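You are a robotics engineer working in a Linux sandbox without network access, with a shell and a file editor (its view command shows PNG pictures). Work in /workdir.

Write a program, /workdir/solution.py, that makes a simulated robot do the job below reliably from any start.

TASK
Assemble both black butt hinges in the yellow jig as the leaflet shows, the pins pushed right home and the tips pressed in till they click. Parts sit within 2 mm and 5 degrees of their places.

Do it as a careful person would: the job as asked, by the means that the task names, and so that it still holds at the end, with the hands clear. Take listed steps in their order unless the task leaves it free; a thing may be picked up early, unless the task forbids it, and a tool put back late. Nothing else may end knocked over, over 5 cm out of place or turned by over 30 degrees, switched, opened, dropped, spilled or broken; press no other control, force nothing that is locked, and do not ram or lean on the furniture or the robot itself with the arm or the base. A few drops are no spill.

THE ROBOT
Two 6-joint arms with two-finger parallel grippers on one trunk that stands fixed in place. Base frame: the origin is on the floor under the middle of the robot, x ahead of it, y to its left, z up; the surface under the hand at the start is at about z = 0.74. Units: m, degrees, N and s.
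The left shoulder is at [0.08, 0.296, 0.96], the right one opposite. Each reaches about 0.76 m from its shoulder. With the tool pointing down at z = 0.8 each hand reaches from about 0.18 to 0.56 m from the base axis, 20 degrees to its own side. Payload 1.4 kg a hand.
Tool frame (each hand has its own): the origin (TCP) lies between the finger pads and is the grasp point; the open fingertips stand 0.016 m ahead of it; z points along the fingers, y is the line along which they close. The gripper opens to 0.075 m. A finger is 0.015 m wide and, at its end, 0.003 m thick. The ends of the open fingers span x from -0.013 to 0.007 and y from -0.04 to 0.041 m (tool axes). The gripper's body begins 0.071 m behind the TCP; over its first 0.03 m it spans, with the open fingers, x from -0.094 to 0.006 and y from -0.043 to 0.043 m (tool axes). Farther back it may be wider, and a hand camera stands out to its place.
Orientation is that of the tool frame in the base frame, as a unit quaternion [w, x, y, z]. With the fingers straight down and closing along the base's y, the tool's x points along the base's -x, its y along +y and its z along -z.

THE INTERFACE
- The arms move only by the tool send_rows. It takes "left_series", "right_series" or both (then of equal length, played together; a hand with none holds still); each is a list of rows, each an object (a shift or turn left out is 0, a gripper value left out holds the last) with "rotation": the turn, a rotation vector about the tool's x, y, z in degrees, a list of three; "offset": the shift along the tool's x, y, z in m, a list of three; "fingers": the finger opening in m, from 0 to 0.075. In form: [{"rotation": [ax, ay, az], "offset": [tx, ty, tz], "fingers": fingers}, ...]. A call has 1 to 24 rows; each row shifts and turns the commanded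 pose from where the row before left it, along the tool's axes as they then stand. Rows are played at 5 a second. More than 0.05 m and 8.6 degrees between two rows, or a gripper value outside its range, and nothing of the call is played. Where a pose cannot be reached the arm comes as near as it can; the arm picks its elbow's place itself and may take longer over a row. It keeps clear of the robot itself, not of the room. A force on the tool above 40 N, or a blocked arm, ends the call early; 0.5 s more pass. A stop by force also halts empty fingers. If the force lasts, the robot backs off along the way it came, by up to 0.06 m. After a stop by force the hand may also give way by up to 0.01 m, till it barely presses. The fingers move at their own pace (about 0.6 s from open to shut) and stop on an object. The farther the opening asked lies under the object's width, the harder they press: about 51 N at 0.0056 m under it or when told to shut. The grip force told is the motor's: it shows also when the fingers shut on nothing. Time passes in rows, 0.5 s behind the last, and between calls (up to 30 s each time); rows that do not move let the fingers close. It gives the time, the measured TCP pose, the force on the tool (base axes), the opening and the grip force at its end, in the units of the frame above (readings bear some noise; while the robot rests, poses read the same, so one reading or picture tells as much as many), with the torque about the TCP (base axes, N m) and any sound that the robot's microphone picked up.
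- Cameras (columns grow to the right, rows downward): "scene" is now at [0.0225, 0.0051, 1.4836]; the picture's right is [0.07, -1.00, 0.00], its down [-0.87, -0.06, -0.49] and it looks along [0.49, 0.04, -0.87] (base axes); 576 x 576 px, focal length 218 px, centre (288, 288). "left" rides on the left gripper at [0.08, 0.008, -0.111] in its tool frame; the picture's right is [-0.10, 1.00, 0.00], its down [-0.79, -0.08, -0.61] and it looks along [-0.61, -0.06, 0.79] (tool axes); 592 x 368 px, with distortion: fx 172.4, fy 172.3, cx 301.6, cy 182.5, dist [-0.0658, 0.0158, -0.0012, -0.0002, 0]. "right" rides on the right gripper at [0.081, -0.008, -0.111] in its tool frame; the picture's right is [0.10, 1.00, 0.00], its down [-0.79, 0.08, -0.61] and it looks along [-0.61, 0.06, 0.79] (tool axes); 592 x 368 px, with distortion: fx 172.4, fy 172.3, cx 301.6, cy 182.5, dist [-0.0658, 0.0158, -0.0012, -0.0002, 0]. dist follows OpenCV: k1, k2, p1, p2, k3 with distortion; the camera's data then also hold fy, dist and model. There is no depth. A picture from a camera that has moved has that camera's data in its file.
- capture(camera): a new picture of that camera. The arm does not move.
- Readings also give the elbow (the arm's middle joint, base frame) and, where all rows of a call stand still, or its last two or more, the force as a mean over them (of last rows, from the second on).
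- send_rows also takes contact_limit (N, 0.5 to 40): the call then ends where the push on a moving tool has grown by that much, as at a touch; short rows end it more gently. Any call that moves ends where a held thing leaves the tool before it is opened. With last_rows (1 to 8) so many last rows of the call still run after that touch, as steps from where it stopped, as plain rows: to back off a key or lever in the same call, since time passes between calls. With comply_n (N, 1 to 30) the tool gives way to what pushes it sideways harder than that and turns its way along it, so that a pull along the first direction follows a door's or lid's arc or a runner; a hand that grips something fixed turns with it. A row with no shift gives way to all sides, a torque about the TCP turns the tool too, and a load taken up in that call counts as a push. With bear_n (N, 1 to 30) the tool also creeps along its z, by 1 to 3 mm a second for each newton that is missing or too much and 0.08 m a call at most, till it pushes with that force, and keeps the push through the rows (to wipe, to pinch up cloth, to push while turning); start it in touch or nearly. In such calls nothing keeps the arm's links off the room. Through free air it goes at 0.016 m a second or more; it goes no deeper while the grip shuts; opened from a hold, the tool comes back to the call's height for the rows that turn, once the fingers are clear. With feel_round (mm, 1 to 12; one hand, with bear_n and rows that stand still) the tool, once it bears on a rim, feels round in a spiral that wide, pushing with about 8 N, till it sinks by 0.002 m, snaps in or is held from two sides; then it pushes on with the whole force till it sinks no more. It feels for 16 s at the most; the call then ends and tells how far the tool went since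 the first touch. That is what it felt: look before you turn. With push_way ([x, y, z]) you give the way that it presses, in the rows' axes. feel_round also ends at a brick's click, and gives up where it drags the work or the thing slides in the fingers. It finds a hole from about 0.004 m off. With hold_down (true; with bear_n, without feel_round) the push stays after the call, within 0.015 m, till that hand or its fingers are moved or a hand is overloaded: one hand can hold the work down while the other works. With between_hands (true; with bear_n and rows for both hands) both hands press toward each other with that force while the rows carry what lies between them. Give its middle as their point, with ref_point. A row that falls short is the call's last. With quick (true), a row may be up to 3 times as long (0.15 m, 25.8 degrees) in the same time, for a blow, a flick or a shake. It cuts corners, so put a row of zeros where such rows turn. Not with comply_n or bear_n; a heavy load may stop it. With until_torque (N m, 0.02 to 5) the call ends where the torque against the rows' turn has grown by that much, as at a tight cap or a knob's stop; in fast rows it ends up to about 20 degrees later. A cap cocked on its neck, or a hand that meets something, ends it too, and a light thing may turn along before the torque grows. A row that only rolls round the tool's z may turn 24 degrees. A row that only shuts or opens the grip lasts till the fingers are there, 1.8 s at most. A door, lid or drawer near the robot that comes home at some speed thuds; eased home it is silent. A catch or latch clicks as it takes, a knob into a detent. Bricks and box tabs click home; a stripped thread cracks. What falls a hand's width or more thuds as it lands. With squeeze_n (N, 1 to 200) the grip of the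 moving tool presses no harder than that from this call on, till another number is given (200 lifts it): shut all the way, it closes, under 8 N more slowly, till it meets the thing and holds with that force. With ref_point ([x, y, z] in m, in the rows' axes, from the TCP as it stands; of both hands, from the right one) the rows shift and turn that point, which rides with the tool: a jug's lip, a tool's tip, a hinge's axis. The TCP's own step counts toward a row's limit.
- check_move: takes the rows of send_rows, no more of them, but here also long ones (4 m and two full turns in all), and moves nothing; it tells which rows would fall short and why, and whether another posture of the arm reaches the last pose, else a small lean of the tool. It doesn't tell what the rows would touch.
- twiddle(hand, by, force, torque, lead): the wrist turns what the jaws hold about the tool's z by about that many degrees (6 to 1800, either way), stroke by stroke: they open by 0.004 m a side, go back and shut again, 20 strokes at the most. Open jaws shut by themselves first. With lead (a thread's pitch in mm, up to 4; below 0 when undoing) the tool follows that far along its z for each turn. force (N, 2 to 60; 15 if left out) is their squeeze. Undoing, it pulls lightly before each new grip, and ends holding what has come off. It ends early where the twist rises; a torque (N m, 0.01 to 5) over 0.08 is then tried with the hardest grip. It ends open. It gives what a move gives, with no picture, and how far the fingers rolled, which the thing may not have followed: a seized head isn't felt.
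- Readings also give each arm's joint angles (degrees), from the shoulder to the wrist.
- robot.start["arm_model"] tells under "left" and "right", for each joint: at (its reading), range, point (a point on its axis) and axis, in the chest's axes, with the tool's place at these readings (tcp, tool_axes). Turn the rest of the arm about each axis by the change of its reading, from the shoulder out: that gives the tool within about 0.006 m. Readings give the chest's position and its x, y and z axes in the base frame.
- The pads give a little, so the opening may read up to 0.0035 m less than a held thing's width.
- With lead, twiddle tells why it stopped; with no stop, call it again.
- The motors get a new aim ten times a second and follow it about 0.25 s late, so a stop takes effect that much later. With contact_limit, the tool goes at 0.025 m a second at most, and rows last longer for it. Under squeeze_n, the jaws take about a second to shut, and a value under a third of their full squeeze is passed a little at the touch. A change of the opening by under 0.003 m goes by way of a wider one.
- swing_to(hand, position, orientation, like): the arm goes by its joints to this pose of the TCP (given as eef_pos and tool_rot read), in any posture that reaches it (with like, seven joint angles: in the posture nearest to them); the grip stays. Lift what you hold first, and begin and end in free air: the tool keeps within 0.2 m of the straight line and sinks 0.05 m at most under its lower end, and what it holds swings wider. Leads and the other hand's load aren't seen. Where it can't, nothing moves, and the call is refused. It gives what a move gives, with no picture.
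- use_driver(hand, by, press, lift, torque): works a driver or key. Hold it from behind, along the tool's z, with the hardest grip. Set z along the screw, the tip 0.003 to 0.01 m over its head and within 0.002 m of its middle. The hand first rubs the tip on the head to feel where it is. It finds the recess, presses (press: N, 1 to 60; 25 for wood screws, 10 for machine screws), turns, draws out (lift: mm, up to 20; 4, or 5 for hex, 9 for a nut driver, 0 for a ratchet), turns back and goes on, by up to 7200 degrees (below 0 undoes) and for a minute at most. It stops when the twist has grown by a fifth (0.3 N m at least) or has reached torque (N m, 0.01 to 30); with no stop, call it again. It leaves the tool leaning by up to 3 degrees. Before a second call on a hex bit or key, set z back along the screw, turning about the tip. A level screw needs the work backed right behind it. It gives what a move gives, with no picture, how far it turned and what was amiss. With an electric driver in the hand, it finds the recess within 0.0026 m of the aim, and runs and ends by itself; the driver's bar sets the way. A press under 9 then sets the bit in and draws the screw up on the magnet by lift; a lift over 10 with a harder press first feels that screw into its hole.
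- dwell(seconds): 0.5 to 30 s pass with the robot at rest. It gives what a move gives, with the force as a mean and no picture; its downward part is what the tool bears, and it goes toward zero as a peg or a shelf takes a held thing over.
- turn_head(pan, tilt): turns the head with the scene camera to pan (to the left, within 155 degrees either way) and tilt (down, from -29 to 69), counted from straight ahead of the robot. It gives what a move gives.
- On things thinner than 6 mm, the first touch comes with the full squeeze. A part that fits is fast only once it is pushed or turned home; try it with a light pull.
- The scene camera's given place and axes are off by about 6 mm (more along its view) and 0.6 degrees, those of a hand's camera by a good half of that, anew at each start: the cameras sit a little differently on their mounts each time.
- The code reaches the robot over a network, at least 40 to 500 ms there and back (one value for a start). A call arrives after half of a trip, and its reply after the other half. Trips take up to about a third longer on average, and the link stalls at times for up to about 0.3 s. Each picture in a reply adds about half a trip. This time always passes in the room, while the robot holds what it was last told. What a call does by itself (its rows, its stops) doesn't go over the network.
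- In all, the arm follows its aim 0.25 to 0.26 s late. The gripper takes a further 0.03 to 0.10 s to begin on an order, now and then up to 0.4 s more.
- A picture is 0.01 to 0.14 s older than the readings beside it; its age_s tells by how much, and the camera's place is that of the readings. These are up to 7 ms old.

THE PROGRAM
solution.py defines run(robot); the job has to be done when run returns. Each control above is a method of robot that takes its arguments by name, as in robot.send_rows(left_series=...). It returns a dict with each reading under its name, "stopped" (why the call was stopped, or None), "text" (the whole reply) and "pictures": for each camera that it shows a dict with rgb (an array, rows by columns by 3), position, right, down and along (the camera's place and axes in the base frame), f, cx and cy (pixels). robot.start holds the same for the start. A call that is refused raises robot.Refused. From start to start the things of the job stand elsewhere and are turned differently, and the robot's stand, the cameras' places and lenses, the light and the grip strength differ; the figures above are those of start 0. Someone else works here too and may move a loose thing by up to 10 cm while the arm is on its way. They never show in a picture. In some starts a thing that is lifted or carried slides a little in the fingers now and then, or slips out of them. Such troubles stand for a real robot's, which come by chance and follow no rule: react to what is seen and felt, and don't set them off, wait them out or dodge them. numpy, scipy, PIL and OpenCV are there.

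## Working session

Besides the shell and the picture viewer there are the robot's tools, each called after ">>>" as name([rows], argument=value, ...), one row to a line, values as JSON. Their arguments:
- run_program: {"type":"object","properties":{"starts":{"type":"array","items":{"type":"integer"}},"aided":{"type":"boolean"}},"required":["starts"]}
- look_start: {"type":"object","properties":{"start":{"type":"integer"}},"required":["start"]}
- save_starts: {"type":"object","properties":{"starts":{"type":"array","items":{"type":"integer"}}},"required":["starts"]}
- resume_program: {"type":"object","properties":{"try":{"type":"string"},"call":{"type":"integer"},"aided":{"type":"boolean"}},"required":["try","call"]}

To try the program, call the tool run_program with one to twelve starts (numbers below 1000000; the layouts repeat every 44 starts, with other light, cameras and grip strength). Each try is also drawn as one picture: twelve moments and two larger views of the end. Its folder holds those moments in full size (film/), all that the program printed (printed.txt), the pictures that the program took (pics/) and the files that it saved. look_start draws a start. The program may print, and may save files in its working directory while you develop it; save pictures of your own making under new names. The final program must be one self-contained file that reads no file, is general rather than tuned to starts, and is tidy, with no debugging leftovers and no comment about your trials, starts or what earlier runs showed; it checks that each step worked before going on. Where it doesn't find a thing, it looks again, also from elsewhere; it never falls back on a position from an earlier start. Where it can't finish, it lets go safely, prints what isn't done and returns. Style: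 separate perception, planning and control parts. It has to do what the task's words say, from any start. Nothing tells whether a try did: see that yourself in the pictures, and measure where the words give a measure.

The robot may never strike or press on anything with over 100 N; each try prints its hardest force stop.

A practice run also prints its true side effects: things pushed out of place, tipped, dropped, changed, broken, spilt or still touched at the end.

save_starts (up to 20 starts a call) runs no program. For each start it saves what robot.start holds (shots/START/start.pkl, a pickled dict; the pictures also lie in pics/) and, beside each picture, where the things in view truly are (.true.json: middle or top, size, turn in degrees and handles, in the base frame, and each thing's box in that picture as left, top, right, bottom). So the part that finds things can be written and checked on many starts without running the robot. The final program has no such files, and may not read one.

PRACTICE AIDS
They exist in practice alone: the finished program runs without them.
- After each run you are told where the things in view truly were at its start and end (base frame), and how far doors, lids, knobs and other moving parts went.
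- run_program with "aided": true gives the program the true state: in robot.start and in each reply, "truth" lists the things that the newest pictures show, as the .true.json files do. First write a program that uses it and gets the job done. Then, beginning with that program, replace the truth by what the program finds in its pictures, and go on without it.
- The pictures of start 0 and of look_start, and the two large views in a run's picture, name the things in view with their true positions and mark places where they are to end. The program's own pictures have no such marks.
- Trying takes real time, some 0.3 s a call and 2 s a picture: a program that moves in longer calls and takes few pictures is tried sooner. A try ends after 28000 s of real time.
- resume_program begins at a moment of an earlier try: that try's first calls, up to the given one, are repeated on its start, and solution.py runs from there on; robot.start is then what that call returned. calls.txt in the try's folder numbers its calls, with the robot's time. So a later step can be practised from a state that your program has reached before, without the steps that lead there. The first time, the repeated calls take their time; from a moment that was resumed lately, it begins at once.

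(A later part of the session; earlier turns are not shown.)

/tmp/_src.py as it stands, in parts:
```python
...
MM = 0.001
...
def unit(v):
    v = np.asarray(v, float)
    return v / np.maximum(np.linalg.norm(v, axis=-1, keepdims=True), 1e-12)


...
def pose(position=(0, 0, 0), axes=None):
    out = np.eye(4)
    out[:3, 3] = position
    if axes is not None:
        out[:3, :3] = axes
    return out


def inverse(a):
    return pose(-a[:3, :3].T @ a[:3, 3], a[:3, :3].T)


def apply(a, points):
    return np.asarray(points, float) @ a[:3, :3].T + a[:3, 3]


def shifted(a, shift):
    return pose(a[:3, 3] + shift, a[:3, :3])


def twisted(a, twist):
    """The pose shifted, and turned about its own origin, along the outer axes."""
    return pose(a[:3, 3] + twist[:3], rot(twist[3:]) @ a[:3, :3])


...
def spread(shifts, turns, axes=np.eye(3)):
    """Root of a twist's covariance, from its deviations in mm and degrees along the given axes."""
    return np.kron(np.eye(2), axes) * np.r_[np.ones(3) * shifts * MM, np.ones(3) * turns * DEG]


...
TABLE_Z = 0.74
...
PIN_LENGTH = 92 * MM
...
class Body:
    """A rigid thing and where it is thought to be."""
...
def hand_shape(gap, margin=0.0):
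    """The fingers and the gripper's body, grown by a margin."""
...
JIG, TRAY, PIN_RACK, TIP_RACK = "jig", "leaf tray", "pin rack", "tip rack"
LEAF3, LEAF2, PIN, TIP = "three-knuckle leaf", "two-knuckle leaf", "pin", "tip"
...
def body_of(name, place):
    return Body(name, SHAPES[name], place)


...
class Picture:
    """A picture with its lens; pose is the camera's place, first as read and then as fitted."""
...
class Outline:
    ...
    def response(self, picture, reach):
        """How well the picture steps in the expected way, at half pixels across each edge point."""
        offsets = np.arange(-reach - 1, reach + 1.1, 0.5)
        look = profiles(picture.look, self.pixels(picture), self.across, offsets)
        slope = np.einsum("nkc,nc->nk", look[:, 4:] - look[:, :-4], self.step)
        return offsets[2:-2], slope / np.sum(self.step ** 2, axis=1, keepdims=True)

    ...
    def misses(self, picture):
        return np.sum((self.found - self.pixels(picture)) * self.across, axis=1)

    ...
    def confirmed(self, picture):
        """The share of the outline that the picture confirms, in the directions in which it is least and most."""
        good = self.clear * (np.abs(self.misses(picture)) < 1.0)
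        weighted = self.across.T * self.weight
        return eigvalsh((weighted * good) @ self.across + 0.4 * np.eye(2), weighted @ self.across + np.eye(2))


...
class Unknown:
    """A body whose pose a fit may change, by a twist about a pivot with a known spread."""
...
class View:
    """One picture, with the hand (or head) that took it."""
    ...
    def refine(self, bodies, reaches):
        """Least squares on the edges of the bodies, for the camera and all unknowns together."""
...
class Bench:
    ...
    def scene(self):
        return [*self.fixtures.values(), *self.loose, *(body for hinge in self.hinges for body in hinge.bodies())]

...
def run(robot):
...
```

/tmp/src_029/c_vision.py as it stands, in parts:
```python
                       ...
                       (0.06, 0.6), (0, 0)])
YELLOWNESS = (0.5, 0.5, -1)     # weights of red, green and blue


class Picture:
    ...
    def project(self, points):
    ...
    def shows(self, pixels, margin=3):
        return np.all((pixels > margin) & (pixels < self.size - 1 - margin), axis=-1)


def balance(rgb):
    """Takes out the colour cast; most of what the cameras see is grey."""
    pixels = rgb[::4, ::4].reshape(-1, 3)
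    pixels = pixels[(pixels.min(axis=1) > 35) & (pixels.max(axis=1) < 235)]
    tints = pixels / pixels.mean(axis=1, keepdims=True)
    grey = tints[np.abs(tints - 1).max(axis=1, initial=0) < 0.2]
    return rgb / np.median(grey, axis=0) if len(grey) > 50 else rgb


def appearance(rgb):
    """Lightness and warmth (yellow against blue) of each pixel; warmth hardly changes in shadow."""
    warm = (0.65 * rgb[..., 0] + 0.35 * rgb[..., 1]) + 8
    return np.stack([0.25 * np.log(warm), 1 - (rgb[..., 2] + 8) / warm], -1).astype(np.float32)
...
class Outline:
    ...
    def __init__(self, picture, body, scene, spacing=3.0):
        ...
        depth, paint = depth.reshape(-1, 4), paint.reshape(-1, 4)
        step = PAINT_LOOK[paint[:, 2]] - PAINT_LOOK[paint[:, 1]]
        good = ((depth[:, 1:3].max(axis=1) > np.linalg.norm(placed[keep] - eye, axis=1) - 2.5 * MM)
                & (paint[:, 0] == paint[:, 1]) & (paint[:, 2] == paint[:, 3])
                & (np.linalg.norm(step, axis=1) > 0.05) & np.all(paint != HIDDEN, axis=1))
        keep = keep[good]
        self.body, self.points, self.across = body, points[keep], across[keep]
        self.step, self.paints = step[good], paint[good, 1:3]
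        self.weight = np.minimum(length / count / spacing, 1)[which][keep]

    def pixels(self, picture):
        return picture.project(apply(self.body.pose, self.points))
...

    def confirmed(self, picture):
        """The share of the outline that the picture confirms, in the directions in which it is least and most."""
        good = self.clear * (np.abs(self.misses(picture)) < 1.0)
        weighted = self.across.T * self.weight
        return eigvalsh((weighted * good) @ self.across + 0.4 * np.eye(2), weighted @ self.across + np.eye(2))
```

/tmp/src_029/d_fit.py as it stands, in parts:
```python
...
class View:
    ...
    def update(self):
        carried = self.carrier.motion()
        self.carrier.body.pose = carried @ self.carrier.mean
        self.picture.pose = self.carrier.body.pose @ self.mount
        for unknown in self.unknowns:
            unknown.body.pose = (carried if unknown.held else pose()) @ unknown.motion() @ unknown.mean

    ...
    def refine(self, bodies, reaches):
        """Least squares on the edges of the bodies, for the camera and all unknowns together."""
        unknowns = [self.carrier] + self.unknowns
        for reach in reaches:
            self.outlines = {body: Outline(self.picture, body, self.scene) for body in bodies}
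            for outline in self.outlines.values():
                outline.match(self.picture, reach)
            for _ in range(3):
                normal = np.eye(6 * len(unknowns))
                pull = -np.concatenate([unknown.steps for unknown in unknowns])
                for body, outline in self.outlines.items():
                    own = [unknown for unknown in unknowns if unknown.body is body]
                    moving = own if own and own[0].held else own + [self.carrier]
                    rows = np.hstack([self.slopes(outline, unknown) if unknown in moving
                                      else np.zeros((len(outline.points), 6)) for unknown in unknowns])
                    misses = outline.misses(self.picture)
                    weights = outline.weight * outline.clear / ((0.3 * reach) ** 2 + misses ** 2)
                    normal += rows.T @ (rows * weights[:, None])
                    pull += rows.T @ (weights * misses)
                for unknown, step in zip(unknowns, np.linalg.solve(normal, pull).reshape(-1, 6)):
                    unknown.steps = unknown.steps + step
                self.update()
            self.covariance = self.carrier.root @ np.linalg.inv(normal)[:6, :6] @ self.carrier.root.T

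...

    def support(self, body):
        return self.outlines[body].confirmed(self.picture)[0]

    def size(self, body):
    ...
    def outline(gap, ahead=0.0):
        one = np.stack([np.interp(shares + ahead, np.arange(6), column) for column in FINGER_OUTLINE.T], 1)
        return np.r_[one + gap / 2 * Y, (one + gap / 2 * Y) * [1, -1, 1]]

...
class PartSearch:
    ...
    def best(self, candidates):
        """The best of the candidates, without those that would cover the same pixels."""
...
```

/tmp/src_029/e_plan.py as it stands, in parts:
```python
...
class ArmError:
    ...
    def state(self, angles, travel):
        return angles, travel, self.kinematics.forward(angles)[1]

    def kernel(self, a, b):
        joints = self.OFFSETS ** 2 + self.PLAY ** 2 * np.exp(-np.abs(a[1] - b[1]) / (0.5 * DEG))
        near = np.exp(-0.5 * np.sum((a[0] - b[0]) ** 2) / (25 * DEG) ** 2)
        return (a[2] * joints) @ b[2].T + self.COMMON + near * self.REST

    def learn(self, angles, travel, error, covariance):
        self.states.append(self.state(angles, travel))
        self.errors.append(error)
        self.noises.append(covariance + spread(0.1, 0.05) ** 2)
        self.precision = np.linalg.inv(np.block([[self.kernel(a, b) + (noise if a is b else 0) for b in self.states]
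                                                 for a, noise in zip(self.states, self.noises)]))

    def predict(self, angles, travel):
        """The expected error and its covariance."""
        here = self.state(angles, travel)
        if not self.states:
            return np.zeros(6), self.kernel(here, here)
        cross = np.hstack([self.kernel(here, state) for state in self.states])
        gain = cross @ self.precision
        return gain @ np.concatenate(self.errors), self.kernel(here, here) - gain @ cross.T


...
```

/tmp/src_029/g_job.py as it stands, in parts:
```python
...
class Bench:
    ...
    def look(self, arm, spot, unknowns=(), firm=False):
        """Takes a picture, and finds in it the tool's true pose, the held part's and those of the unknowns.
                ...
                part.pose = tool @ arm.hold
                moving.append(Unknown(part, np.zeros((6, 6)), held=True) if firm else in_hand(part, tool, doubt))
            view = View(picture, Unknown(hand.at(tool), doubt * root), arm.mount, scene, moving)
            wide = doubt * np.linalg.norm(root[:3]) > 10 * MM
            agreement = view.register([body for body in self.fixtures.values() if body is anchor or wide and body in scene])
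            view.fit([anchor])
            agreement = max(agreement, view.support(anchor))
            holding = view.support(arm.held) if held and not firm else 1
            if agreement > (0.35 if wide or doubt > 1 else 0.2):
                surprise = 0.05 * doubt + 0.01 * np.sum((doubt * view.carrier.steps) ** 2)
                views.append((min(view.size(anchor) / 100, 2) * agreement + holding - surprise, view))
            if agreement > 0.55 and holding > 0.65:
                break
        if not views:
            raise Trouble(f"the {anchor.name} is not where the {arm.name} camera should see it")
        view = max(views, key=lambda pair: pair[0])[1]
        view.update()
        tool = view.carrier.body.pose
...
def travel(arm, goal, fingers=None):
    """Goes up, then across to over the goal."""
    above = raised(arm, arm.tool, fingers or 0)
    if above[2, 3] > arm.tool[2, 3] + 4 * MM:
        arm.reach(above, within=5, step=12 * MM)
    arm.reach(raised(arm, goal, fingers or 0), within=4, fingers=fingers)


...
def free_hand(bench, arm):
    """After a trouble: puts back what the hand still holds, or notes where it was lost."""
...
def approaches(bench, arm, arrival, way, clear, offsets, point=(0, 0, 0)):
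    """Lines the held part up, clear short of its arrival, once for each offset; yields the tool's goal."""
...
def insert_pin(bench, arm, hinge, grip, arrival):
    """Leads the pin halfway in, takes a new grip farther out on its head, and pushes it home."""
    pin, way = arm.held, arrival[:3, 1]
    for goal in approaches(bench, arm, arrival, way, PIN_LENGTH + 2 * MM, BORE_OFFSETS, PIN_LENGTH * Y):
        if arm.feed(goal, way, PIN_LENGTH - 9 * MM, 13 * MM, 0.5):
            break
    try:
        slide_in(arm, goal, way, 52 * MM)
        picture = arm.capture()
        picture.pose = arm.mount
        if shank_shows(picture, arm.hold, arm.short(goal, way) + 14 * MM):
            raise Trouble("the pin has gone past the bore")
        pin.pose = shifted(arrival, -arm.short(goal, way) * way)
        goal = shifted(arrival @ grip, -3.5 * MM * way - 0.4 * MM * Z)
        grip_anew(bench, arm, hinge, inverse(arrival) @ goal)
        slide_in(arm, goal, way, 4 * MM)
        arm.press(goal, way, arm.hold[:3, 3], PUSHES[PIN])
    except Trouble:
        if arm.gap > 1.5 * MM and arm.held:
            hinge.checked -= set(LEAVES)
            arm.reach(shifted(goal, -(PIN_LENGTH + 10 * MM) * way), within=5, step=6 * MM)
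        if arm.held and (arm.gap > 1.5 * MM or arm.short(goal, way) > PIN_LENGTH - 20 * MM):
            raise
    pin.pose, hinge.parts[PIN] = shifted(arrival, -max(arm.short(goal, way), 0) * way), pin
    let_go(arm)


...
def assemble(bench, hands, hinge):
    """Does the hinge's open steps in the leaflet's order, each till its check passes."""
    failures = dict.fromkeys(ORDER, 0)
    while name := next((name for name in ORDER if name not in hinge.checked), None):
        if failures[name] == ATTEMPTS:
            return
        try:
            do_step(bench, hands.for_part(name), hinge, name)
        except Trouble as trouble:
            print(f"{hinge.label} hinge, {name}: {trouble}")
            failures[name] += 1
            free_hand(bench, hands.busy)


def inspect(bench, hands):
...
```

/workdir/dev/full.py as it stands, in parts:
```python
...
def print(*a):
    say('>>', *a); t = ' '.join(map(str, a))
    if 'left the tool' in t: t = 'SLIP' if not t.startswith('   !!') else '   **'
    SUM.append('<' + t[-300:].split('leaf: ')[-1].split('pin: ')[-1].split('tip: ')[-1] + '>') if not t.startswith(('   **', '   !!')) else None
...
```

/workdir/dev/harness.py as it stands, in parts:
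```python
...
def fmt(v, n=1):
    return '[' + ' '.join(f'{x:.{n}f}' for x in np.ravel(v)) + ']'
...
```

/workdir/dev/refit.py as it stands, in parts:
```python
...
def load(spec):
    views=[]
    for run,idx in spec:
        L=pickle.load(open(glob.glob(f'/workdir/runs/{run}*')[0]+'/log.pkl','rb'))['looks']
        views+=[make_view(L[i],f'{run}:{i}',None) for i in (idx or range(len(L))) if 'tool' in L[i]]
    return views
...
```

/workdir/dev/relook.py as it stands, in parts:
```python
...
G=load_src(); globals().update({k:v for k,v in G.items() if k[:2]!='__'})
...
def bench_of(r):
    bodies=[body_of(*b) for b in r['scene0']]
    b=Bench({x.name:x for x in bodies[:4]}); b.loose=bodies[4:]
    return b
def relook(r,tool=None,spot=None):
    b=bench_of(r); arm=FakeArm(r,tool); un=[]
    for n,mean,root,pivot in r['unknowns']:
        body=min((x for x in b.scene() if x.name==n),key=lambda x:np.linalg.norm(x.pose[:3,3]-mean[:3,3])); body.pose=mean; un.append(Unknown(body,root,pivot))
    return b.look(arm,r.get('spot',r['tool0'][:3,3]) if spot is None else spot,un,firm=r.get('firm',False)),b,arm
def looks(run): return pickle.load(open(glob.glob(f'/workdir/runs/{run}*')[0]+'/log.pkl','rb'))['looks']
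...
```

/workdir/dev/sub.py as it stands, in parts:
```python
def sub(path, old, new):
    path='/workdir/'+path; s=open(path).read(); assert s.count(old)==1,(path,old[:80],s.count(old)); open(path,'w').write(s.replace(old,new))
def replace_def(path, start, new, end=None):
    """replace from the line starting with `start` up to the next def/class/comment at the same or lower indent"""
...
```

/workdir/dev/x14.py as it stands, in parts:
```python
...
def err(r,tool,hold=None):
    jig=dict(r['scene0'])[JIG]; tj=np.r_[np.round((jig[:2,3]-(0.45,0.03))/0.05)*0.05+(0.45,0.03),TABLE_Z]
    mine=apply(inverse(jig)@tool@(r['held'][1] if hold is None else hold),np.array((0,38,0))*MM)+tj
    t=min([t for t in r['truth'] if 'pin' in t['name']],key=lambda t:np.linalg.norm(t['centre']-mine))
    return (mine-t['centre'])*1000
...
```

```bash
cd /workdir && cat > dev/x16.py <<'EOF'
# the search score and the robust cost along the weak direction of a look
import sys; sys.path.insert(0,'/workdir/dev')
from x14 import *
L=looks(sys.argv[1])
for i in map(int,sys.argv[2:]):
    r=L[i]; e=err(r,r['tool']); true=shifted(r['tool'],-e*MM)
    rr=dict(r); rr['cov']=spread(1.5,1)**2
    b=bench_of(r); jig=b.fixtures[JIG]; p=Picture(r['shot'])
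    ray=unit(apply(jig.pose,(0,-0.086,0.008))-(true@r['mount'])[:3,3]); print(i,'ray',fmt(ray,2))
    side=unit(np.cross(ray,Z)); axes=np.column_stack([ray,side,np.cross(ray,side)])
    for d in range(-8,13,2):
        tool=shifted(true,d*MM*ray); held=body_of(PIN,tool@r['held'][1])
        v=View(p,Unknown(Body('hand',hand_shape(r['gap'],1.),tool),spread(np.array([0.01,2,2]),1,axes)),r['mount'],b.scene()+[held],[Unknown(held,np.zeros((6,6)),held=True)])
        v.refine([jig],(4,3,2,2)); o=v.outlines[jig]; m=o.misses(p)
        off,resp=o.response(p,2); sc=(np.clip(resp[:,len(off)//2],0,0.5)*o.weight).sum()
        print(f'  d{d:3d} err',fmt(err(r,v.carrier.body.pose)),'sup',fmt(o.confirmed(p),2),f'score {sc:.1f} n {o.weight.sum():.0f} fit {(o.weight*o.clear*0.36/(0.36+m**2)).sum():.1f}')
EOF
python3 dev/x16.py 029_start403 23 24 36 37
```

```text
23 ray [-0.11 0.88 -0.47]
  d -8 err [-0.5 -6.8 3.8] sup [0.30 0.88] score 77.0 n 196 fit 109.9
  d -6 err [-0.5 -5.2 2.6] sup [0.34 0.88] score 77.1 n 196 fit 112.5
  d -4 err [-0.6 -3.5 1.5] sup [0.36 0.88] score 77.5 n 198 fit 116.4
  d -2 err [-0.6 -1.8 0.4] sup [0.40 0.87] score 78.0 n 197 fit 118.8
  d  0 err [-0.7 -0.2 -0.7] sup [0.34 0.86] score 79.2 n 201 fit 120.0
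  d  2 err [-1.3 1.2 -1.9] sup [0.28 0.85] score 80.2 n 203 fit 121.2
  d  4 err [-1.5 2.7 -3.1] sup [0.34 0.83] score 79.9 n 208 fit 123.1
  d  6 err [-1.9 4.2 -4.1] sup [0.30 0.84] score 79.3 n 207 fit 125.4
  d  8 err [-2.1 5.9 -5.2] sup [0.29 0.83] score 78.9 n 209 fit 126.2
  d 10 err [-2.4 7.5 -6.4] sup [0.28 0.81] score 78.0 n 209 fit 126.8
  d 12 err [-2.8 9.0 -7.4] sup [0.28 0.81] score 76.9 n 210 fit 128.2
24 ray [-0.16 0.92 -0.36]
  d -8 err [0.7 -7.2 2.8] sup [0.15 0.74] score 40.1 n 112 fit 47.9
  d -6 err [1.3 -5.3 2.0] sup [0.24 0.77] score 43.0 n 112 fit 50.3
  d -4 err [1.4 -3.5 1.3] sup [0.27 0.78] score 42.0 n 108 fit 50.9
  d -2 err [0.3 -1.7 0.5] sup [0.17 0.79] score 43.1 n 111 fit 52.2
  d  0 err [-0.1 0.0 -0.3] sup [0.15 0.78] score 42.3 n 110 fit 52.5
  d  2 err [0.5 1.9 -1.2] sup [0.25 0.80] score 44.1 n 112 fit 59.1
  d  4 err [-0.4 3.6 -2.0] sup [0.20 0.81] score 44.0 n 114 fit 62.0
  d  6 err [-1.4 5.3 -2.8] sup [0.18 0.80] score 43.4 n 113 fit 62.7
  d  8 err [-2.0 7.0 -3.6] sup [0.21 0.77] score 43.7 n 118 fit 65.1
  d 10 err [-2.9 8.7 -4.4] sup [0.19 0.73] score 42.8 n 123 fit 64.8
  d 12 err [-3.9 10.4 -5.2] sup [0.25 0.73] score 43.5 n 127 fit 67.5
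36 ray [-0.16 0.86 -0.48]
  d -8 err [0.3 -6.5 4.2] sup [0.46 0.86] score 80.3 n 198 fit 113.2
  d -6 err [0.3 -4.8 3.0] sup [0.44 0.86] score 81.6 n 202 fit 119.7
  d -4 err [0.4 -3.1 1.8] sup [0.44 0.87] score 82.0 n 201 fit 122.8
  d -2 err [0.5 -1.5 0.6] sup [0.45 0.87] score 82.9 n 204 fit 126.7
  d  0 err [0.2 0.1 -0.6] sup [0.42 0.86] score 82.7 n 203 fit 126.7
  d  2 err [-0.1 1.6 -1.8] sup [0.38 0.85] score 82.2 n 204 fit 125.4
  d  4 err [0.1 3.2 -3.0] sup [0.34 0.84] score 83.2 n 208 fit 129.5
  d  6 err [0.0 4.7 -4.3] sup [0.40 0.85] score 83.6 n 210 fit 131.0
  d  8 err [-0.4 6.2 -5.4] sup [0.38 0.84] score 82.8 n 212 fit 132.6
  d 10 err [-0.9 7.7 -6.6] sup [0.36 0.83] score 81.6 n 216 fit 131.4
  d 12 err [-1.1 9.4 -7.6] sup [0.35 0.81] score 82.4 n 221 fit 131.7
37 ray [-0.14 0.93 -0.35]
  d -8 err [0.8 -8.5 0.6] sup [0.27 0.71] score 46.2 n 115 fit 59.3
  d -6 err [-0.3 -6.8 -0.2] sup [0.32 0.74] score 45.9 n 113 fit 58.3
  d -4 err [-0.5 -4.1 0.1] sup [0.29 0.78] score 45.2 n 115 fit 61.1
  d -2 err [-0.2 -2.2 -0.4] sup [0.29 0.80] score 46.3 n 120 fit 67.0
  d  0 err [0.2 -0.2 -1.1] sup [0.28 0.80] score 46.0 n 121 fit 69.3
  d  2 err [0.6 1.5 -2.0] sup [0.18 0.78] score 42.7 n 119 fit 68.9
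  d  4 err [-1.1 3.2 -2.9] sup [0.12 0.77] score 44.7 n 121 fit 67.3
  d  6 err [-1.7 5.0 -3.6] sup [0.13 0.76] score 44.4 n 121 fit 69.8
  d  8 err [-1.8 7.0 -4.4] sup [0.13 0.75] score 45.4 n 125 fit 71.5
  d 10 err [-2.5 8.6 -5.3] sup [0.12 0.76] score 44.3 n 122 fit 73.0
  d 12 err [-3.3 10.4 -6.0] sup [0.12 0.76] score 44.8 n 125 fit 76.3
```

```bash
cd /workdir && cat dev/sub.py && python3 - <<'EOF'
import sys; sys.path.insert(0,'/workdir/dev')
from sub import *
sub('src/c_vision.py','''        self.weight = np.minimum(length / count / spacing, 1)[which][keep]
''','''        self.weight = np.minimum(length / count / spacing, 1)[which][keep]
        self.on_edge = (np.unique(which[keep])[:, None] == which[keep]).astype(float)
''')
sub('src/c_vision.py','''    def confirmed(self, picture):''','''    def weighted(self, rows, weights):
        """The rows weighted for least squares, given that all points of a straight edge share one error."""
        shared = (self.on_edge * weights) @ rows / (self.on_edge @ weights + EDGE_BIAS ** -2)[:, None]
        return (rows - self.on_edge.T @ shared) * weights[:, None]

    def confirmed(self, picture):''')
sub('src/c_vision.py','''YELLOWNESS = (0.5, 0.5, -1)     # weights of red, green and blue
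''','''YELLOWNESS = (0.5, 0.5, -1)     # weights of red, green and blue
EDGE_BIAS = 0.3                 # pixels by which blur and gleam may shift a whole edge
''')
sub('src/d_fit.py','''                    weights = outline.weight * outline.clear / ((0.3 * reach) ** 2 + misses ** 2)
                    normal += rows.T @ (rows * weights[:, None])
                    pull += rows.T @ (weights * misses)
''','''                    weighted = outline.weighted(rows, outline.weight * outline.clear / ((0.3 * reach) ** 2 + misses ** 2))
                    normal += rows.T @ weighted
                    pull += misses @ weighted
''')
EOF
cat > dev/t_bias.py <<'EOF'
# refits logged approach looks from a wide, disturbed prior, with several settings; errors of the held part's middle
import sys; sys.path.insert(0,'/workdir/dev')
from relook import *
from multiprocessing import Pool
OWN={LEAF3: (19.6, 0, 0), LEAF2: (-14.6, 0, 0), PIN: (0, 38, 0), TIP: (0, 5, 0)}
SET=eval(sys.argv[1]); KINDS=eval(sys.argv[2])
def err(r,place):
    name=r['held'][0]; jig=dict(r['scene0'])[JIG]; tj=np.r_[np.round((jig[:2,3]-(0.45,0.03))/0.05)*0.05+(0.45,0.03),TABLE_Z]
    mine=apply(inverse(jig)@place,np.array(OWN[name])*MM)+tj
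    t=min([t for t in r['truth'] if name in t['name']],key=lambda t:np.linalg.norm(t['centre']-mine),default=None)
    return (mine-t['centre'])*1000 if t else np.full(3,np.nan)
def one(run):
    L=looks(run); out=[]; rnd=np.random.default_rng(1)
    for i,r in enumerate(L):
        if r['where']!='approaches' or 'tool' not in r or r['held'][0] not in KINDS: continue
        k=0
        while L[i-k-1]['where']=='approaches': k+=1
        if k>1: continue
        e=err(r,r['tool']@r['held'][1])
        if not np.all(np.abs(e)<30): continue
        true=shifted(r['tool'],-e*MM*(np.abs(e).max()>3)); sd=(3.5,0.9) if k==0 else (1.8,0.5)
        rr=dict(r); rr['cov']=spread(*sd)**2; start=twisted(true,spread(*sd)@rnd.normal(size=6)); res=[]
        for s in SET:
            G.update(s)
            try: v,b,arm=relook(rr,start); res.append(err(r,v.carrier.body.pose@arm.hold))
            except Trouble: res.append(np.full(3,np.nan))
        out.append((run[:3]+run[9:],i,r['held'][0],k,np.array(res)))
    return out
runs=sorted(os.path.basename(d) for a in sys.argv[3:] for d in glob.glob(f'/workdir/runs/{a}*') if not d.endswith('406'))
with Pool(2) as P: R=sum(P.map(one,runs,1),[])
pickle.dump(R,open('/tmp/bias.pkl','wb'))
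for kind in KINDS:
  for k in (0,1):
    E=np.array([x[4] for x in R if x[2]==kind and x[3]==k]); print(kind,'high' if k==0 else 'low',len(E))
    for j,s in enumerate(SET):
        e=E[:,j]; print('   ',s,'mean',fmt(np.nanmean(e,0),2),'sd',fmt(np.nanstd(e,0),2),'>2.5 in x/z',(np.abs(e[:,[0,2]]).max(1)>2.5).sum(),'max',fmt(np.nanmax(np.abs(e),0)),'fail',np.isnan(e[:,0]).sum())
EOF
time python3 dev/t_bias.py "[dict(EDGE_BIAS=x) for x in (0.01,0.15,0.3,0.6)]" "[PIN]" 029 028 027
```

```text
def sub(path, old, new):
    path='/workdir/'+path; s=open(path).read(); assert s.count(old)==1,(path,old[:80],s.count(old)); open(path,'w').write(s.replace(old,new))
def replace_def(path, start, new, end=None):
    """replace from the line starting with `start` up to the next def/class/comment at the same or lower indent"""
    path='/workdir/'+path; L=open(path).read().split('\n')
    i=[k for k,l in enumerate(L) if l.startswith(start)]; assert len(i)==1,(start,i); i=i[0]
    ind=len(start)-len(start.lstrip()); j=i+1
    while j<len(L) and (not L[j].strip() or len(L[j])-len(L[j].lstrip())>ind): j+=1
    while not L[j-1].strip(): j-=1
    if not new.strip():
        while j<len(L) and not L[j].strip(): j+=1
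        L[i:j]=[]
    else: L[i:j]=new.strip('\n').split('\n')
    open(path,'w').write('\n'.join(L))
pin high 74
    {'EDGE_BIAS': 0.01} mean [0.32 0.90 -0.42] sd [1.08 1.29 1.26] >2.5 in x/z 9 max [2.6 4.8 5.3] fail 0
    {'EDGE_BIAS': 0.15} mean [0.37 0.60 -0.28] sd [1.09 1.27 1.12] >2.5 in x/z 5 max [2.8 3.5 5.2] fail 0
    {'EDGE_BIAS': 0.3} mean [0.39 0.34 -0.42] sd [1.10 1.30 1.30] >2.5 in x/z 6 max [2.6 3.3 5.5] fail 0
    {'EDGE_BIAS': 0.6} mean [0.37 0.07 -0.58] sd [1.23 1.40 1.36] >2.5 in x/z 8 max [2.7 3.5 5.8] fail 0
pin low 72
    {'EDGE_BIAS': 0.01} mean [-0.10 0.46 0.34] sd [1.07 2.11 1.28] >2.5 in x/z 3 max [4.7 12.0 6.0] fail 0
    {'EDGE_BIAS': 0.15} mean [0.05 -0.15 0.59] sd [0.88 1.35 0.96] >2.5 in x/z 2 max [3.5 3.7 3.0] fail 0
    {'EDGE_BIAS': 0.3} mean [0.00 -0.06 0.52] sd [0.80 1.79 1.25] >2.5 in x/z 4 max [2.4 6.5 4.1] fail 0
    {'EDGE_BIAS': 0.6} mean [0.12 -0.34 0.57] sd [0.73 1.53 1.18] >2.5 in x/z 3 max [2.2 5.7 3.3] fail 0
real	3m32.585s
user	6m57.103s
sys	0m2.318s
```

```bash
cd /workdir && python3 - <<'EOF'
import pickle,numpy as np
R=pickle.load(open('/tmp/bias.pkl','rb'))
for x in R:
    if np.abs(x[4][1:3]).max()>2.6: print(x[0],x[1],x[3],' '.join('['+' '.join(f'{v:.1f}' for v in e)+']' for e in x[4]))
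EOF
time python3 dev/t_bias.py "[dict(EDGE_BIAS=x) for x in (0.01,0.15,0.3)]" "[TIP,LEAF3,LEAF2]" 029 028
```

```text
027201 75 0 [-0.7 3.1 -0.8] [-0.6 3.0 -0.9] [-0.5 2.7 -0.8] [-0.7 2.5 -0.9]
027201 76 1 [0.1 2.9 0.4] [0.1 2.6 0.4] [0.2 2.3 0.5] [0.2 1.8 0.6]
027206 41 0 [0.3 3.5 -1.3] [0.3 3.3 -1.4] [0.3 3.2 -1.5] [0.2 2.8 -1.6]
027206 42 1 [0.2 2.7 -0.6] [0.2 2.7 -0.7] [0.3 2.6 -0.7] [0.3 2.4 -0.5]
027206 81 0 [-1.1 2.8 -1.1] [-0.9 2.7 -1.2] [-0.8 2.5 -1.3] [-0.8 2.2 -1.4]
028312 25 1 [-0.5 3.1 -1.0] [0.1 -1.0 1.1] [0.5 -3.2 2.3] [0.3 -3.2 1.9]
028314 24 1 [0.0 -1.6 2.3] [0.5 -3.0 3.0] [0.5 -3.3 3.1] [0.4 -2.9 2.9]
028314 65 0 [1.6 2.7 -0.9] [1.5 2.7 -0.9] [1.3 2.7 -1.1] [0.8 2.9 -1.6]
028315 27 1 [-4.7 6.8 -2.6] [-3.5 2.5 -0.6] [-2.3 1.0 0.3] [-0.1 -1.8 1.9]
028316 23 0 [-0.2 -0.7 0.3] [-0.2 -1.2 0.5] [0.6 -1.8 -5.5] [0.7 -2.3 -5.8]
028316 62 0 [-1.1 -1.7 -5.3] [-1.0 -2.3 -5.2] [-0.9 -2.9 -5.3] [-0.8 -3.5 -5.8]
028316 63 1 [-0.2 -3.3 1.9] [-0.3 -3.7 2.1] [-0.3 -4.1 2.0] [-0.3 -4.4 2.0]
029315 23 0 [2.6 1.4 -0.2] [2.8 1.3 0.1] [2.6 1.4 0.4] [2.2 0.9 0.5]
029402 25 0 [1.4 2.1 -2.6] [1.6 1.9 -2.8] [1.8 1.7 -3.3] [2.0 1.4 -3.6]
029403 24 1 [3.5 12.0 -6.0] [0.9 1.7 -1.5] [2.4 6.5 -3.3] [2.2 5.7 -3.3]
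029403 36 0 [-0.1 4.8 -4.5] [0.8 3.2 -2.7] [0.6 2.9 -2.6] [0.7 1.7 -2.3]
029403 37 1 [0.6 0.2 -1.6] [0.7 -0.2 -1.7] [-1.1 3.8 -3.3] [1.5 0.6 -2.4]
029403 55 0 [1.1 3.5 -3.1] [1.5 2.7 -2.8] [2.1 1.0 -2.5] [2.4 -0.8 -3.5]
029403 56 1 [-1.8 -2.0 -0.5] [-1.5 -2.7 -0.4] [-1.9 0.9 -1.6] [-1.1 0.7 -2.1]
029403 74 0 [1.1 4.0 -3.2] [1.7 3.5 -2.3] [1.9 3.3 -2.1] [1.7 3.0 -2.4]
029403 75 1 [1.2 0.4 -1.4] [2.1 -1.2 -1.0] [0.0 5.9 -4.1] [1.2 1.8 -2.7]
029405 64 0 [-2.5 2.7 0.8] [-2.2 2.6 0.4] [-2.0 1.9 0.1] [-2.3 1.8 -0.2]
tip high 42
    {'EDGE_BIAS': 0.01} mean [0.30 -0.03 0.58] sd [0.38 0.76 0.54] >2.5 in x/z 0 max [1.3 1.9 1.7] fail 0
    {'EDGE_BIAS': 0.15} mean [0.29 0.08 0.48] sd [0.39 0.75 0.54] >2.5 in x/z 0 max [1.3 1.7 1.6] fail 0
    {'EDGE_BIAS': 0.3} mean [0.28 0.20 0.49] sd [0.39 0.76 0.56] >2.5 in x/z 0 max [1.4 1.7 1.6] fail 0
tip low 42
    {'EDGE_BIAS': 0.01} mean [0.17 0.10 0.50] sd [0.36 0.74 0.57] >2.5 in x/z 0 max [0.9 1.5 1.8] fail 0
    {'EDGE_BIAS': 0.15} mean [0.17 0.18 0.41] sd [0.37 0.73 0.57] >2.5 in x/z 0 max [0.9 1.5 1.7] fail 0
    {'EDGE_BIAS': 0.3} mean [0.17 0.33 0.42] sd [0.38 0.73 0.57] >2.5 in x/z 0 max [0.9 1.8 1.7] fail 0
three-knuckle leaf high 44
    {'EDGE_BIAS': 0.01} mean [0.01 -0.73 -0.16] sd [0.44 0.32 0.40] >2.5 in x/z 0 max [1.0 1.6 1.4] fail 0
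    {'EDGE_BIAS': 0.15} mean [0.01 -0.74 -0.17] sd [0.43 0.31 0.37] >2.5 in x/z 0 max [0.9 1.7 1.0] fail 0
    {'EDGE_BIAS': 0.3} mean [0.01 -0.73 -0.15] sd [0.42 0.31 0.34] >2.5 in x/z 0 max [1.0 1.6 1.0] fail 0
three-knuckle leaf low 44
    {'EDGE_BIAS': 0.01} mean [0.16 -0.61 -0.13] sd [0.34 0.41 0.41] >2.5 in x/z 0 max [0.8 1.5 0.9] fail 0
    {'EDGE_BIAS': 0.15} mean [0.15 -0.62 -0.13] sd [0.33 0.41 0.42] >2.5 in x/z 0 max [0.8 1.4 0.9] fail 0
    {'EDGE_BIAS': 0.3} mean [0.15 -0.63 -0.11] sd [0.32 0.41 0.43] >2.5 in x/z 0 max [0.8 1.4 1.0] fail 0
two-knuckle leaf high 44
    {'EDGE_BIAS': 0.01} mean [0.35 -0.16 0.37] sd [0.35 0.65 0.60] >2.5 in x/z 0 max [1.0 2.3 2.3] fail 0
    {'EDGE_BIAS': 0.15} mean [0.34 -0.10 0.44] sd [0.34 0.58 0.53] >2.5 in x/z 0 max [0.9 1.7 1.6] fail 0
    {'EDGE_BIAS': 0.3} mean [0.34 -0.02 0.54] sd [0.33 0.51 0.51] >2.5 in x/z 0 max [0.9 1.5 1.5] fail 0
two-knuckle leaf low 44
    {'EDGE_BIAS': 0.01} mean [0.35 0.15 0.65] sd [0.36 0.51 0.59] >2.5 in x/z 0 max [1.1 1.2 1.7] fail 0
    {'EDGE_BIAS': 0.15} mean [0.35 0.19 0.69] sd [0.35 0.51 0.54] >2.5 in x/z 0 max [1.1 1.3 1.7] fail 0
    {'EDGE_BIAS': 0.3} mean [0.34 0.23 0.73] sd [0.34 0.49 0.51] >2.5 in x/z 0 max [1.1 1.2 1.6] fail 0
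real	4m32.099s
user	8m52.051s
sys	0m2.740s
```

```bash
cd /workdir && python3 - <<'EOF'
import sys; sys.path.insert(0,'/workdir/dev')
from sub import *
sub('src/c_vision.py','EDGE_BIAS = 0.3                 #','EDGE_BIAS = 0.15                #')
replace_def('src/c_vision.py','def balance(','''
def balance(rgb):
    """Takes out the colour cast; most of what the cameras see is grey."""
    pixels = rgb[::4, ::4].reshape(-1, 3) + 1
    light = pixels.max(axis=1)
    pixels = pixels[(light >= np.percentile(light, 25)) & (light <= max(245, np.median(light)))]
    tints = pixels / pixels.mean(axis=1, keepdims=True)
    for _ in range(2):
        off = np.abs(tints - np.median(tints, axis=0)).max(axis=1)
        tints = tints[off <= np.percentile(off, 70)]
    return rgb / np.median(tints, axis=0)
''')
replace_def('src/e_plan.py','    def learn(self, angles','''
    def learn(self, angles, travel, error, covariance):
        self.states.append(self.state(angles, travel))
        self.errors.append(error)
        self.weigh(self.noises + [covariance + spread(0.1, 0.05) ** 2])

    def distrust(self):
        """Takes all that was learnt so far as less sure."""
        if self.states:
            self.weigh([noise + self.REST for noise in self.noises])

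    def weigh(self, noises):
        self.noises = noises
        self.precision = np.linalg.inv(np.block([[self.kernel(a, b) + (noise if a is b else 0) for b in self.states]
                                                 for a, noise in zip(self.states, noises)]))
''')
sub('src/g_job.py','''            if agreement > (0.35 if wide or doubt > 1 else 0.2):
''','''            as_expected = doubt == 1 and not wide and (agreement > 0.2 or view.support(anchor, best=True) > 0.7)
            if as_expected or agreement > 0.35:
''')
sub('src/d_fit.py','''    def support(self, body):
        return self.outlines[body].confirmed(self.picture)[0]
''','''    def support(self, body, best=False):
        """The share of the body's outline that the picture confirms, in its worst direction or its best."""
        return self.outlines[body].confirmed(self.picture)[int(best)]
''')
sub('src/g_job.py','''    pin, way = arm.held, arrival[:3, 1]
    for goal in approaches(bench, arm, arrival, way, PIN_LENGTH''','''    pin, way = arm.held, arrival[:3, 1]
    travel(arm, shifted(arrival, -55 * MM * way) @ inverse(arm.hold))       # from here the camera sees more of the jig
    bench.look(arm, arrival[:3, 3], firm=True)
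    for goal in approaches(bench, arm, arrival, way, PIN_LENGTH''')
sub('src/g_job.py','''            free_hand(bench, hands.busy)
''','''            free_hand(bench, hands.busy)
            hands.busy.error.distrust()
''')
EOF
python3 dev/x12.py 029 028 | awk '{print $1,$9,$10,$18,$19}' | paste - - -
cat > dev/x17.py <<'EOF'
# camera conditions in saved starts
import sys; sys.path.insert(0,'/workdir/dev')
from relook import *
rows=[]
for d in sorted(glob.glob('/workdir/shots/*'),key=lambda d:int(d.split('/')[-1])):
    s=pickle.load(open(d+'/start.pkl','rb'))
    for cam in ('scene','left','right'):
        shot=s['pictures'][cam]; p=Picture(shot); raw=np.asarray(shot['rgb'],np.float32)
        g=np.median((raw/np.maximum(p.rgb,1e-3))[raw.min(2)>10],axis=0)
        pts=np.array([(x,y,TABLE_Z) for x in np.linspace(0.24,0.6,19) for y in np.linspace(-0.45,0.45,31)]); px=p.project(pts); px=px[p.shows(px)].round().astype(int)
        w=p.look[px[:,1],px[:,0],1]; grey=raw.mean(2); lum=np.median(grey[px[:,1],px[:,0]])
        noise=1.48*np.median(np.abs(grey-cv2.blur(grey,(3,3))))
        gr=np.hypot(cv2.Sobel(grey,-1,1,0),cv2.Sobel(grey,-1,0,1)); gb=cv2.GaussianBlur(grey,(0,0),1.5); gr2=np.hypot(cv2.Sobel(gb,-1,1,0),cv2.Sobel(gb,-1,0,1)); top=gr>np.percentile(gr,99.5)
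        rows.append((int(d.split('/')[-1]),cam,g[0],g[2],np.percentile(w,35),lum,noise,np.median(gr[top]/gr2[top]),(raw.max(2)>250).mean()))
for cam in ('scene','left','right'):
    R=np.array([(r[0],*r[2:]) for r in rows if r[1]==cam]); print(cam,len(R))
    for k,n in enumerate(('R','B','resid','lum','noise','sharp','sat'),1):
        o=np.argsort(R[:,k]); print('  ',n,'low',' '.join(f'{R[i,k]:.2f}@{R[i,0]:.0f}' for i in o[:4]),'| med',f'{np.median(R[:,k]):.2f}','| high',' '.join(f'{R[i,k]:.2f}@{R[i,0]:.0f}' for i in o[-4:]))
EOF
python3 dev/x17.py
```

```text
start312 resid[-0.00 0.04] resid[-0.02 0.00]	start313 resid[-0.02 0.01] resid[-0.00 0.01]	start314 resid[-0.05 0.03] resid[-0.04 0.01]
start315 resid[-0.06 0.05] resid[-0.07 0.00]	start316 resid[-0.03 0.04] resid[-0.01 0.01]	start317 resid[-0.04 0.03] resid[-0.02 0.00]
start318 resid[-0.04 0.04] resid[-0.02 0.00]	start319 resid[-0.03 0.01] resid[-0.03 0.01]	start320 resid[-0.03 0.01] resid[-0.02 0.00]
start321 resid[-0.05 0.03] resid[-0.01 0.01]	start322 resid[-0.02 0.01] resid[-0.03 0.01]	start323 resid[-0.02 0.02] resid[-0.04 0.01]
start315 resid[-0.07 0.05] resid[-0.07 0.00]	start323 resid[-0.01 0.02] resid[-0.01 0.01]	start39 resid[-0.06 0.04] resid[-0.02 0.01]
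start400 resid[-0.01 0.02] resid[-0.02 0.01]	start401 resid[-0.00 0.01] resid[-0.00 0.01]	start402 resid[-0.02 0.03] resid[-0.00 0.01]
start403 resid[-0.02 0.03] resid[-0.01 0.00]	start404 resid[-0.01 0.02] resid[-0.00 0.01]	start405 resid[-0.03 0.03] resid[-0.01 0.01]
start406 resid[-0.04 0.02] resid[-0.01 -0.00]	start407 resid[-0.04 0.02] resid[-0.05 0.01]	start408 resid[-0.04 0.01] resid[-0.01 0.00]
scene 68
   R low 0.92@20 0.96@5 0.97@10 0.97@35 | med 1.02 | high 1.07@33 1.07@13 1.09@2014 1.10@6
   B low 0.85@6 0.87@2014 0.87@33 0.89@12 | med 0.94 | high 1.00@10 1.01@35 1.01@5 1.05@20
   resid low -0.07@2013 -0.07@18 -0.06@28 -0.06@2014 | med -0.02 | high 0.02@5 0.03@39 0.03@19 0.04@2005
   lum low 60.33@19 61.67@44 65.33@37 67.33@28 | med 82.83 | high 109.33@16 110.00@31 116.33@13 123.33@2012
   noise low 0.77@6 0.77@8 0.77@2000 0.77@2017 | med 0.82 | high 0.93@2001 0.93@2019 0.93@2011 0.93@2
   sharp low 1.98@1 2.02@2004 2.04@21 2.04@6 | med 2.29 | high 2.59@17 2.60@24 2.64@28 2.70@2001
   sat low 0.00@3 0.00@8 0.00@2004 0.00@44 | med 0.00 | high 0.02@13 0.02@2 0.02@2005 0.04@31
left 68
   R low 0.92@29 0.94@25 0.95@43 0.95@14 | med 1.00 | high 1.06@30 1.06@2014 1.08@46 1.13@45
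   B low 0.87@45 0.89@46 0.90@30 0.91@2010 | med 0.96 | high 1.03@25 1.03@14 1.03@43 1.04@29
   resid low -0.03@17 -0.02@2006 -0.02@2009 -0.01@2008 | med 0.01 | high 0.07@19 0.09@14 0.09@25 0.13@41
   lum low 60.33@19 64.67@34 64.67@2007 65.00@44 | med 85.92 | high 116.33@2003 121.17@45 125.67@31 130.50@2012
   noise low 0.71@6 0.71@42 0.77@15 0.77@5 | med 0.82 | high 0.99@3 0.99@2005 1.04@17 1.10@41
   sharp low 1.49@42 1.60@2014 1.61@9 1.63@4 | med 1.94 | high 2.42@8 2.43@33 2.45@24 2.48@32
   sat low 0.00@0 0.00@6 0.00@5 0.00@4 | med 0.00 | high 0.02@2018 0.02@2003 0.03@17 0.08@2012
right 68
   R low 0.95@20 0.95@43 0.96@0 0.96@26 | med 1.01 | high 1.07@41 1.07@30 1.08@2005 1.09@2014
   B low 0.88@41 0.89@2010 0.89@2014 0.90@30 | med 0.95 | high 1.00@2013 1.01@26 1.01@10 1.03@20
   resid low -0.03@14 -0.03@40 -0.01@36 -0.01@2016 | med 0.00 | high 0.01@1 0.01@30 0.02@10 0.03@23
   lum low 56.00@37 64.00@2014 68.67@34 69.00@44 | med 85.17 | high 111.67@45 118.67@13 119.33@16 130.50@40
   noise low 0.71@2014 0.71@37 0.71@4 0.71@14 | med 0.77 | high 0.93@21 0.93@2010 0.93@16 0.99@40
   sharp low 1.59@17 1.65@2011 1.67@43 1.68@20 | med 1.99 | high 2.44@36 2.70@39 2.73@12 2.75@2015
   sat low 0.00@0 0.00@6 0.00@5 0.00@4 | med 0.00 | high 0.01@31 0.01@40 0.04@2005 0.04@16
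```

```bash
cd /workdir && python3 - <<'EOF'
import sys; sys.path.insert(0,'/workdir/dev')
from sub import *
replace_def('src/c_vision.py','def balance(','''
def balance(rgb):
    """Takes out the colour cast; most of what the cameras see is grey."""
    pixels = rgb[::4, ::4].reshape(-1, 3) + 1
    light = pixels.max(axis=1)
    pixels = pixels[(light >= min(40, np.median(light))) & (light <= max(235, np.median(light)))]
    tints = pixels / pixels.mean(axis=1, keepdims=True)
    grey = np.median(tints, axis=0)
    for _ in range(2):
        off = np.abs(tints / grey - 1).max(axis=1)
        grey = np.median(tints[off <= max(0.2, off.min())], axis=0)
    return rgb / grey
''')
EOF
python3 dev/x12.py 029 | awk '{print $1,$9,$10,$18,$19}' | paste - - -; ls runs/029_start406/pics | head -8; python3 -c "
from PIL import Image; import numpy as np,glob
for f in sorted(glob.glob('runs/029_start406/pics/*right.png'))[:3]: print(f,np.median(np.asarray(Image.open(f)).reshape(-1,3),axis=0))"
```

```text
start315 resid[-0.06 0.03] resid[-0.05 0.01]	start323 resid[-0.02 0.03] resid[-0.02 0.01]	start39 resid[-0.06 0.04] resid[-0.01 0.01]
start400 resid[-0.01 0.03] resid[-0.02 0.01]	start401 resid[-0.01 0.02] resid[-0.01 0.03]	start402 resid[-0.02 0.04] resid[-0.01 0.01]
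start403 resid[-0.02 0.04] resid[-0.03 -0.00]	start404 resid[-0.02 0.03] resid[-0.01 0.01]	start405 resid[-0.03 0.06] resid[-0.01 0.02]
start406 resid[-0.03 0.02] resid[-0.01 0.05]	start407 resid[-0.02 0.03] resid[-0.03 0.01]	start408 resid[-0.04 0.02] resid[-0.02 0.01]
000_left.json
000_left.png
000_right.json
000_right.png
000_scene.json
000_scene.png
002_left.json
002_left.png
runs/029_start406/pics/000_right.png [48. 75. 88.]
runs/029_start406/pics/004_right.png [40. 63. 75.]
runs/029_start406/pics/113_right.png [59. 86. 87.]
```

>>> save_starts(starts=[406,2020,2021,2022,2023,2024,2025,2026,2027,2028,2029,2030,2031,2032,2033,2034,2035,2036,2037,2038])

```text
shots/406: start.pkl, pics/000_scene.true.json, pics/000_right.true.json, pics/000_left.true.json
shots/2020: start.pkl, pics/000_scene.true.json, pics/000_right.true.json, pics/000_left.true.json
shots/2021: start.pkl, pics/000_scene.true.json, pics/000_right.true.json, pics/000_left.true.json
shots/2022: start.pkl, pics/000_scene.true.json, pics/000_right.true.json, pics/000_left.true.json
shots/2023: start.pkl, pics/000_scene.true.json, pics/000_right.true.json, pics/000_left.true.json
shots/2024: start.pkl, pics/000_scene.true.json, pics/000_right.true.json, pics/000_left.true.json
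shots/2025: start.pkl, pics/000_scene.true.json, pics/000_right.true.json, pics/000_left.true.json
shots/2026: start.pkl, pics/000_scene.true.json, pics/000_right.true.json, pics/000_left.true.json
shots/2027: start.pkl, pics/000_scene.true.json, pics/000_right.true.json, pics/000_left.true.json
shots/2028: start.pkl, pics/000_scene.true.json, pics/000_right.true.json, pics/000_left.true.json
shots/2029: start.pkl, pics/000_scene.true.json, pics/000_right.true.json, pics/000_left.true.json
shots/2030: start.pkl, pics/000_scene.true.json, pics/000_right.true.json, pics/000_left.true.json
shots/2031: start.pkl, pics/000_scene.true.json, pics/000_right.true.json, pics/000_left.true.json
shots/2032: start.pkl, pics/000_scene.true.json, pics/000_right.true.json, pics/000_left.true.json
shots/2033: start.pkl, pics/000_scene.true.json, pics/000_right.true.json, pics/000_left.true.json
shots/2034: start.pkl, pics/000_scene.true.json, pics/000_right.true.json, pics/000_left.true.json
shots/2035: start.pkl, pics/000_scene.true.json, pics/000_right.true.json, pics/000_left.true.json
shots/2036: start.pkl, pics/000_scene.true.json, pics/000_right.true.json, pics/000_left.true.json
shots/2037: start.pkl, pics/000_scene.true.json, pics/000_right.true.json, pics/000_left.true.json
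shots/2038: start.pkl, pics/000_scene.true.json, pics/000_right.true.json, pics/000_left.true.json
```

>>> save_starts(starts=[2039,2040,2041,2042,2043,2044,2045,2046,2047,2048,2049,2050,2051,2052,2053,2054,2055,2056,2057,2058])

```text
shots/2039: start.pkl, pics/000_scene.true.json, pics/000_right.true.json, pics/000_left.true.json
shots/2040: start.pkl, pics/000_scene.true.json, pics/000_right.true.json, pics/000_left.true.json
shots/2041: start.pkl, pics/000_scene.true.json, pics/000_right.true.json, pics/000_left.true.json
shots/2042: start.pkl, pics/000_scene.true.json, pics/000_right.true.json, pics/000_left.true.json
shots/2043: start.pkl, pics/000_scene.true.json, pics/000_right.true.json, pics/000_left.true.json
shots/2044: start.pkl, pics/000_scene.true.json, pics/000_right.true.json, pics/000_left.true.json
shots/2045: start.pkl, pics/000_scene.true.json, pics/000_right.true.json, pics/000_left.true.json
shots/2046: start.pkl, pics/000_scene.true.json, pics/000_right.true.json, pics/000_left.true.json
shots/2047: start.pkl, pics/000_scene.true.json, pics/000_right.true.json, pics/000_left.true.json
shots/2048: start.pkl, pics/000_scene.true.json, pics/000_right.true.json, pics/000_left.true.json
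shots/2049: start.pkl, pics/000_scene.true.json, pics/000_right.true.json, pics/000_left.true.json
shots/2050: start.pkl, pics/000_scene.true.json, pics/000_right.true.json, pics/000_left.true.json
shots/2051: start.pkl, pics/000_scene.true.json, pics/000_right.true.json, pics/000_left.true.json
shots/2052: start.pkl, pics/000_scene.true.json, pics/000_right.true.json, pics/000_left.true.json
shots/2053: start.pkl, pics/000_scene.true.json, pics/000_right.true.json, pics/000_left.true.json
shots/2054: start.pkl, pics/000_scene.true.json, pics/000_right.true.json, pics/000_left.true.json
shots/2055: start.pkl, pics/000_scene.true.json, pics/000_right.true.json, pics/000_left.true.json
shots/2056: start.pkl, pics/000_scene.true.json, pics/000_right.true.json, pics/000_left.true.json
shots/2057: start.pkl, pics/000_scene.true.json, pics/000_right.true.json, pics/000_left.true.json
shots/2058: start.pkl, pics/000_scene.true.json, pics/000_right.true.json, pics/000_left.true.json
```

>>> save_starts(starts=[2059,2060,2061,2062,2063,2064,2065,2066,2067,2068,2069,2070,2071,2072,2073,2074,2075,2076,2077,2078])

```text
shots/2059: start.pkl, pics/000_scene.true.json, pics/000_right.true.json, pics/000_left.true.json
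shots/2060: start.pkl, pics/000_scene.true.json, pics/000_right.true.json, pics/000_left.true.json
shots/2061: start.pkl, pics/000_scene.true.json, pics/000_right.true.json, pics/000_left.true.json
shots/2062: start.pkl, pics/000_scene.true.json, pics/000_right.true.json, pics/000_left.true.json
shots/2063: start.pkl, pics/000_scene.true.json, pics/000_right.true.json, pics/000_left.true.json
shots/2064: start.pkl, pics/000_scene.true.json, pics/000_right.true.json, pics/000_left.true.json
shots/2065: start.pkl, pics/000_scene.true.json, pics/000_right.true.json, pics/000_left.true.json
shots/2066: start.pkl, pics/000_scene.true.json, pics/000_right.true.json, pics/000_left.true.json
shots/2067: start.pkl, pics/000_scene.true.json, pics/000_right.true.json, pics/000_left.true.json
shots/2068: start.pkl, pics/000_scene.true.json, pics/000_right.true.json, pics/000_left.true.json
shots/2069: start.pkl, pics/000_scene.true.json, pics/000_right.true.json, pics/000_left.true.json
shots/2070: start.pkl, pics/000_scene.true.json, pics/000_right.true.json, pics/000_left.true.json
shots/2071: start.pkl, pics/000_scene.true.json, pics/000_right.true.json, pics/000_left.true.json
shots/2072: start.pkl, pics/000_scene.true.json, pics/000_right.true.json, pics/000_left.true.json
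shots/2073: start.pkl, pics/000_scene.true.json, pics/000_right.true.json, pics/000_left.true.json
shots/2074: start.pkl, pics/000_scene.true.json, pics/000_right.true.json, pics/000_left.true.json
shots/2075: start.pkl, pics/000_scene.true.json, pics/000_right.true.json, pics/000_left.true.json
shots/2076: start.pkl, pics/000_scene.true.json, pics/000_right.true.json, pics/000_left.true.json
shots/2077: start.pkl, pics/000_scene.true.json, pics/000_right.true.json, pics/000_left.true.json
shots/2078: start.pkl, pics/000_scene.true.json, pics/000_right.true.json, pics/000_left.true.json
```

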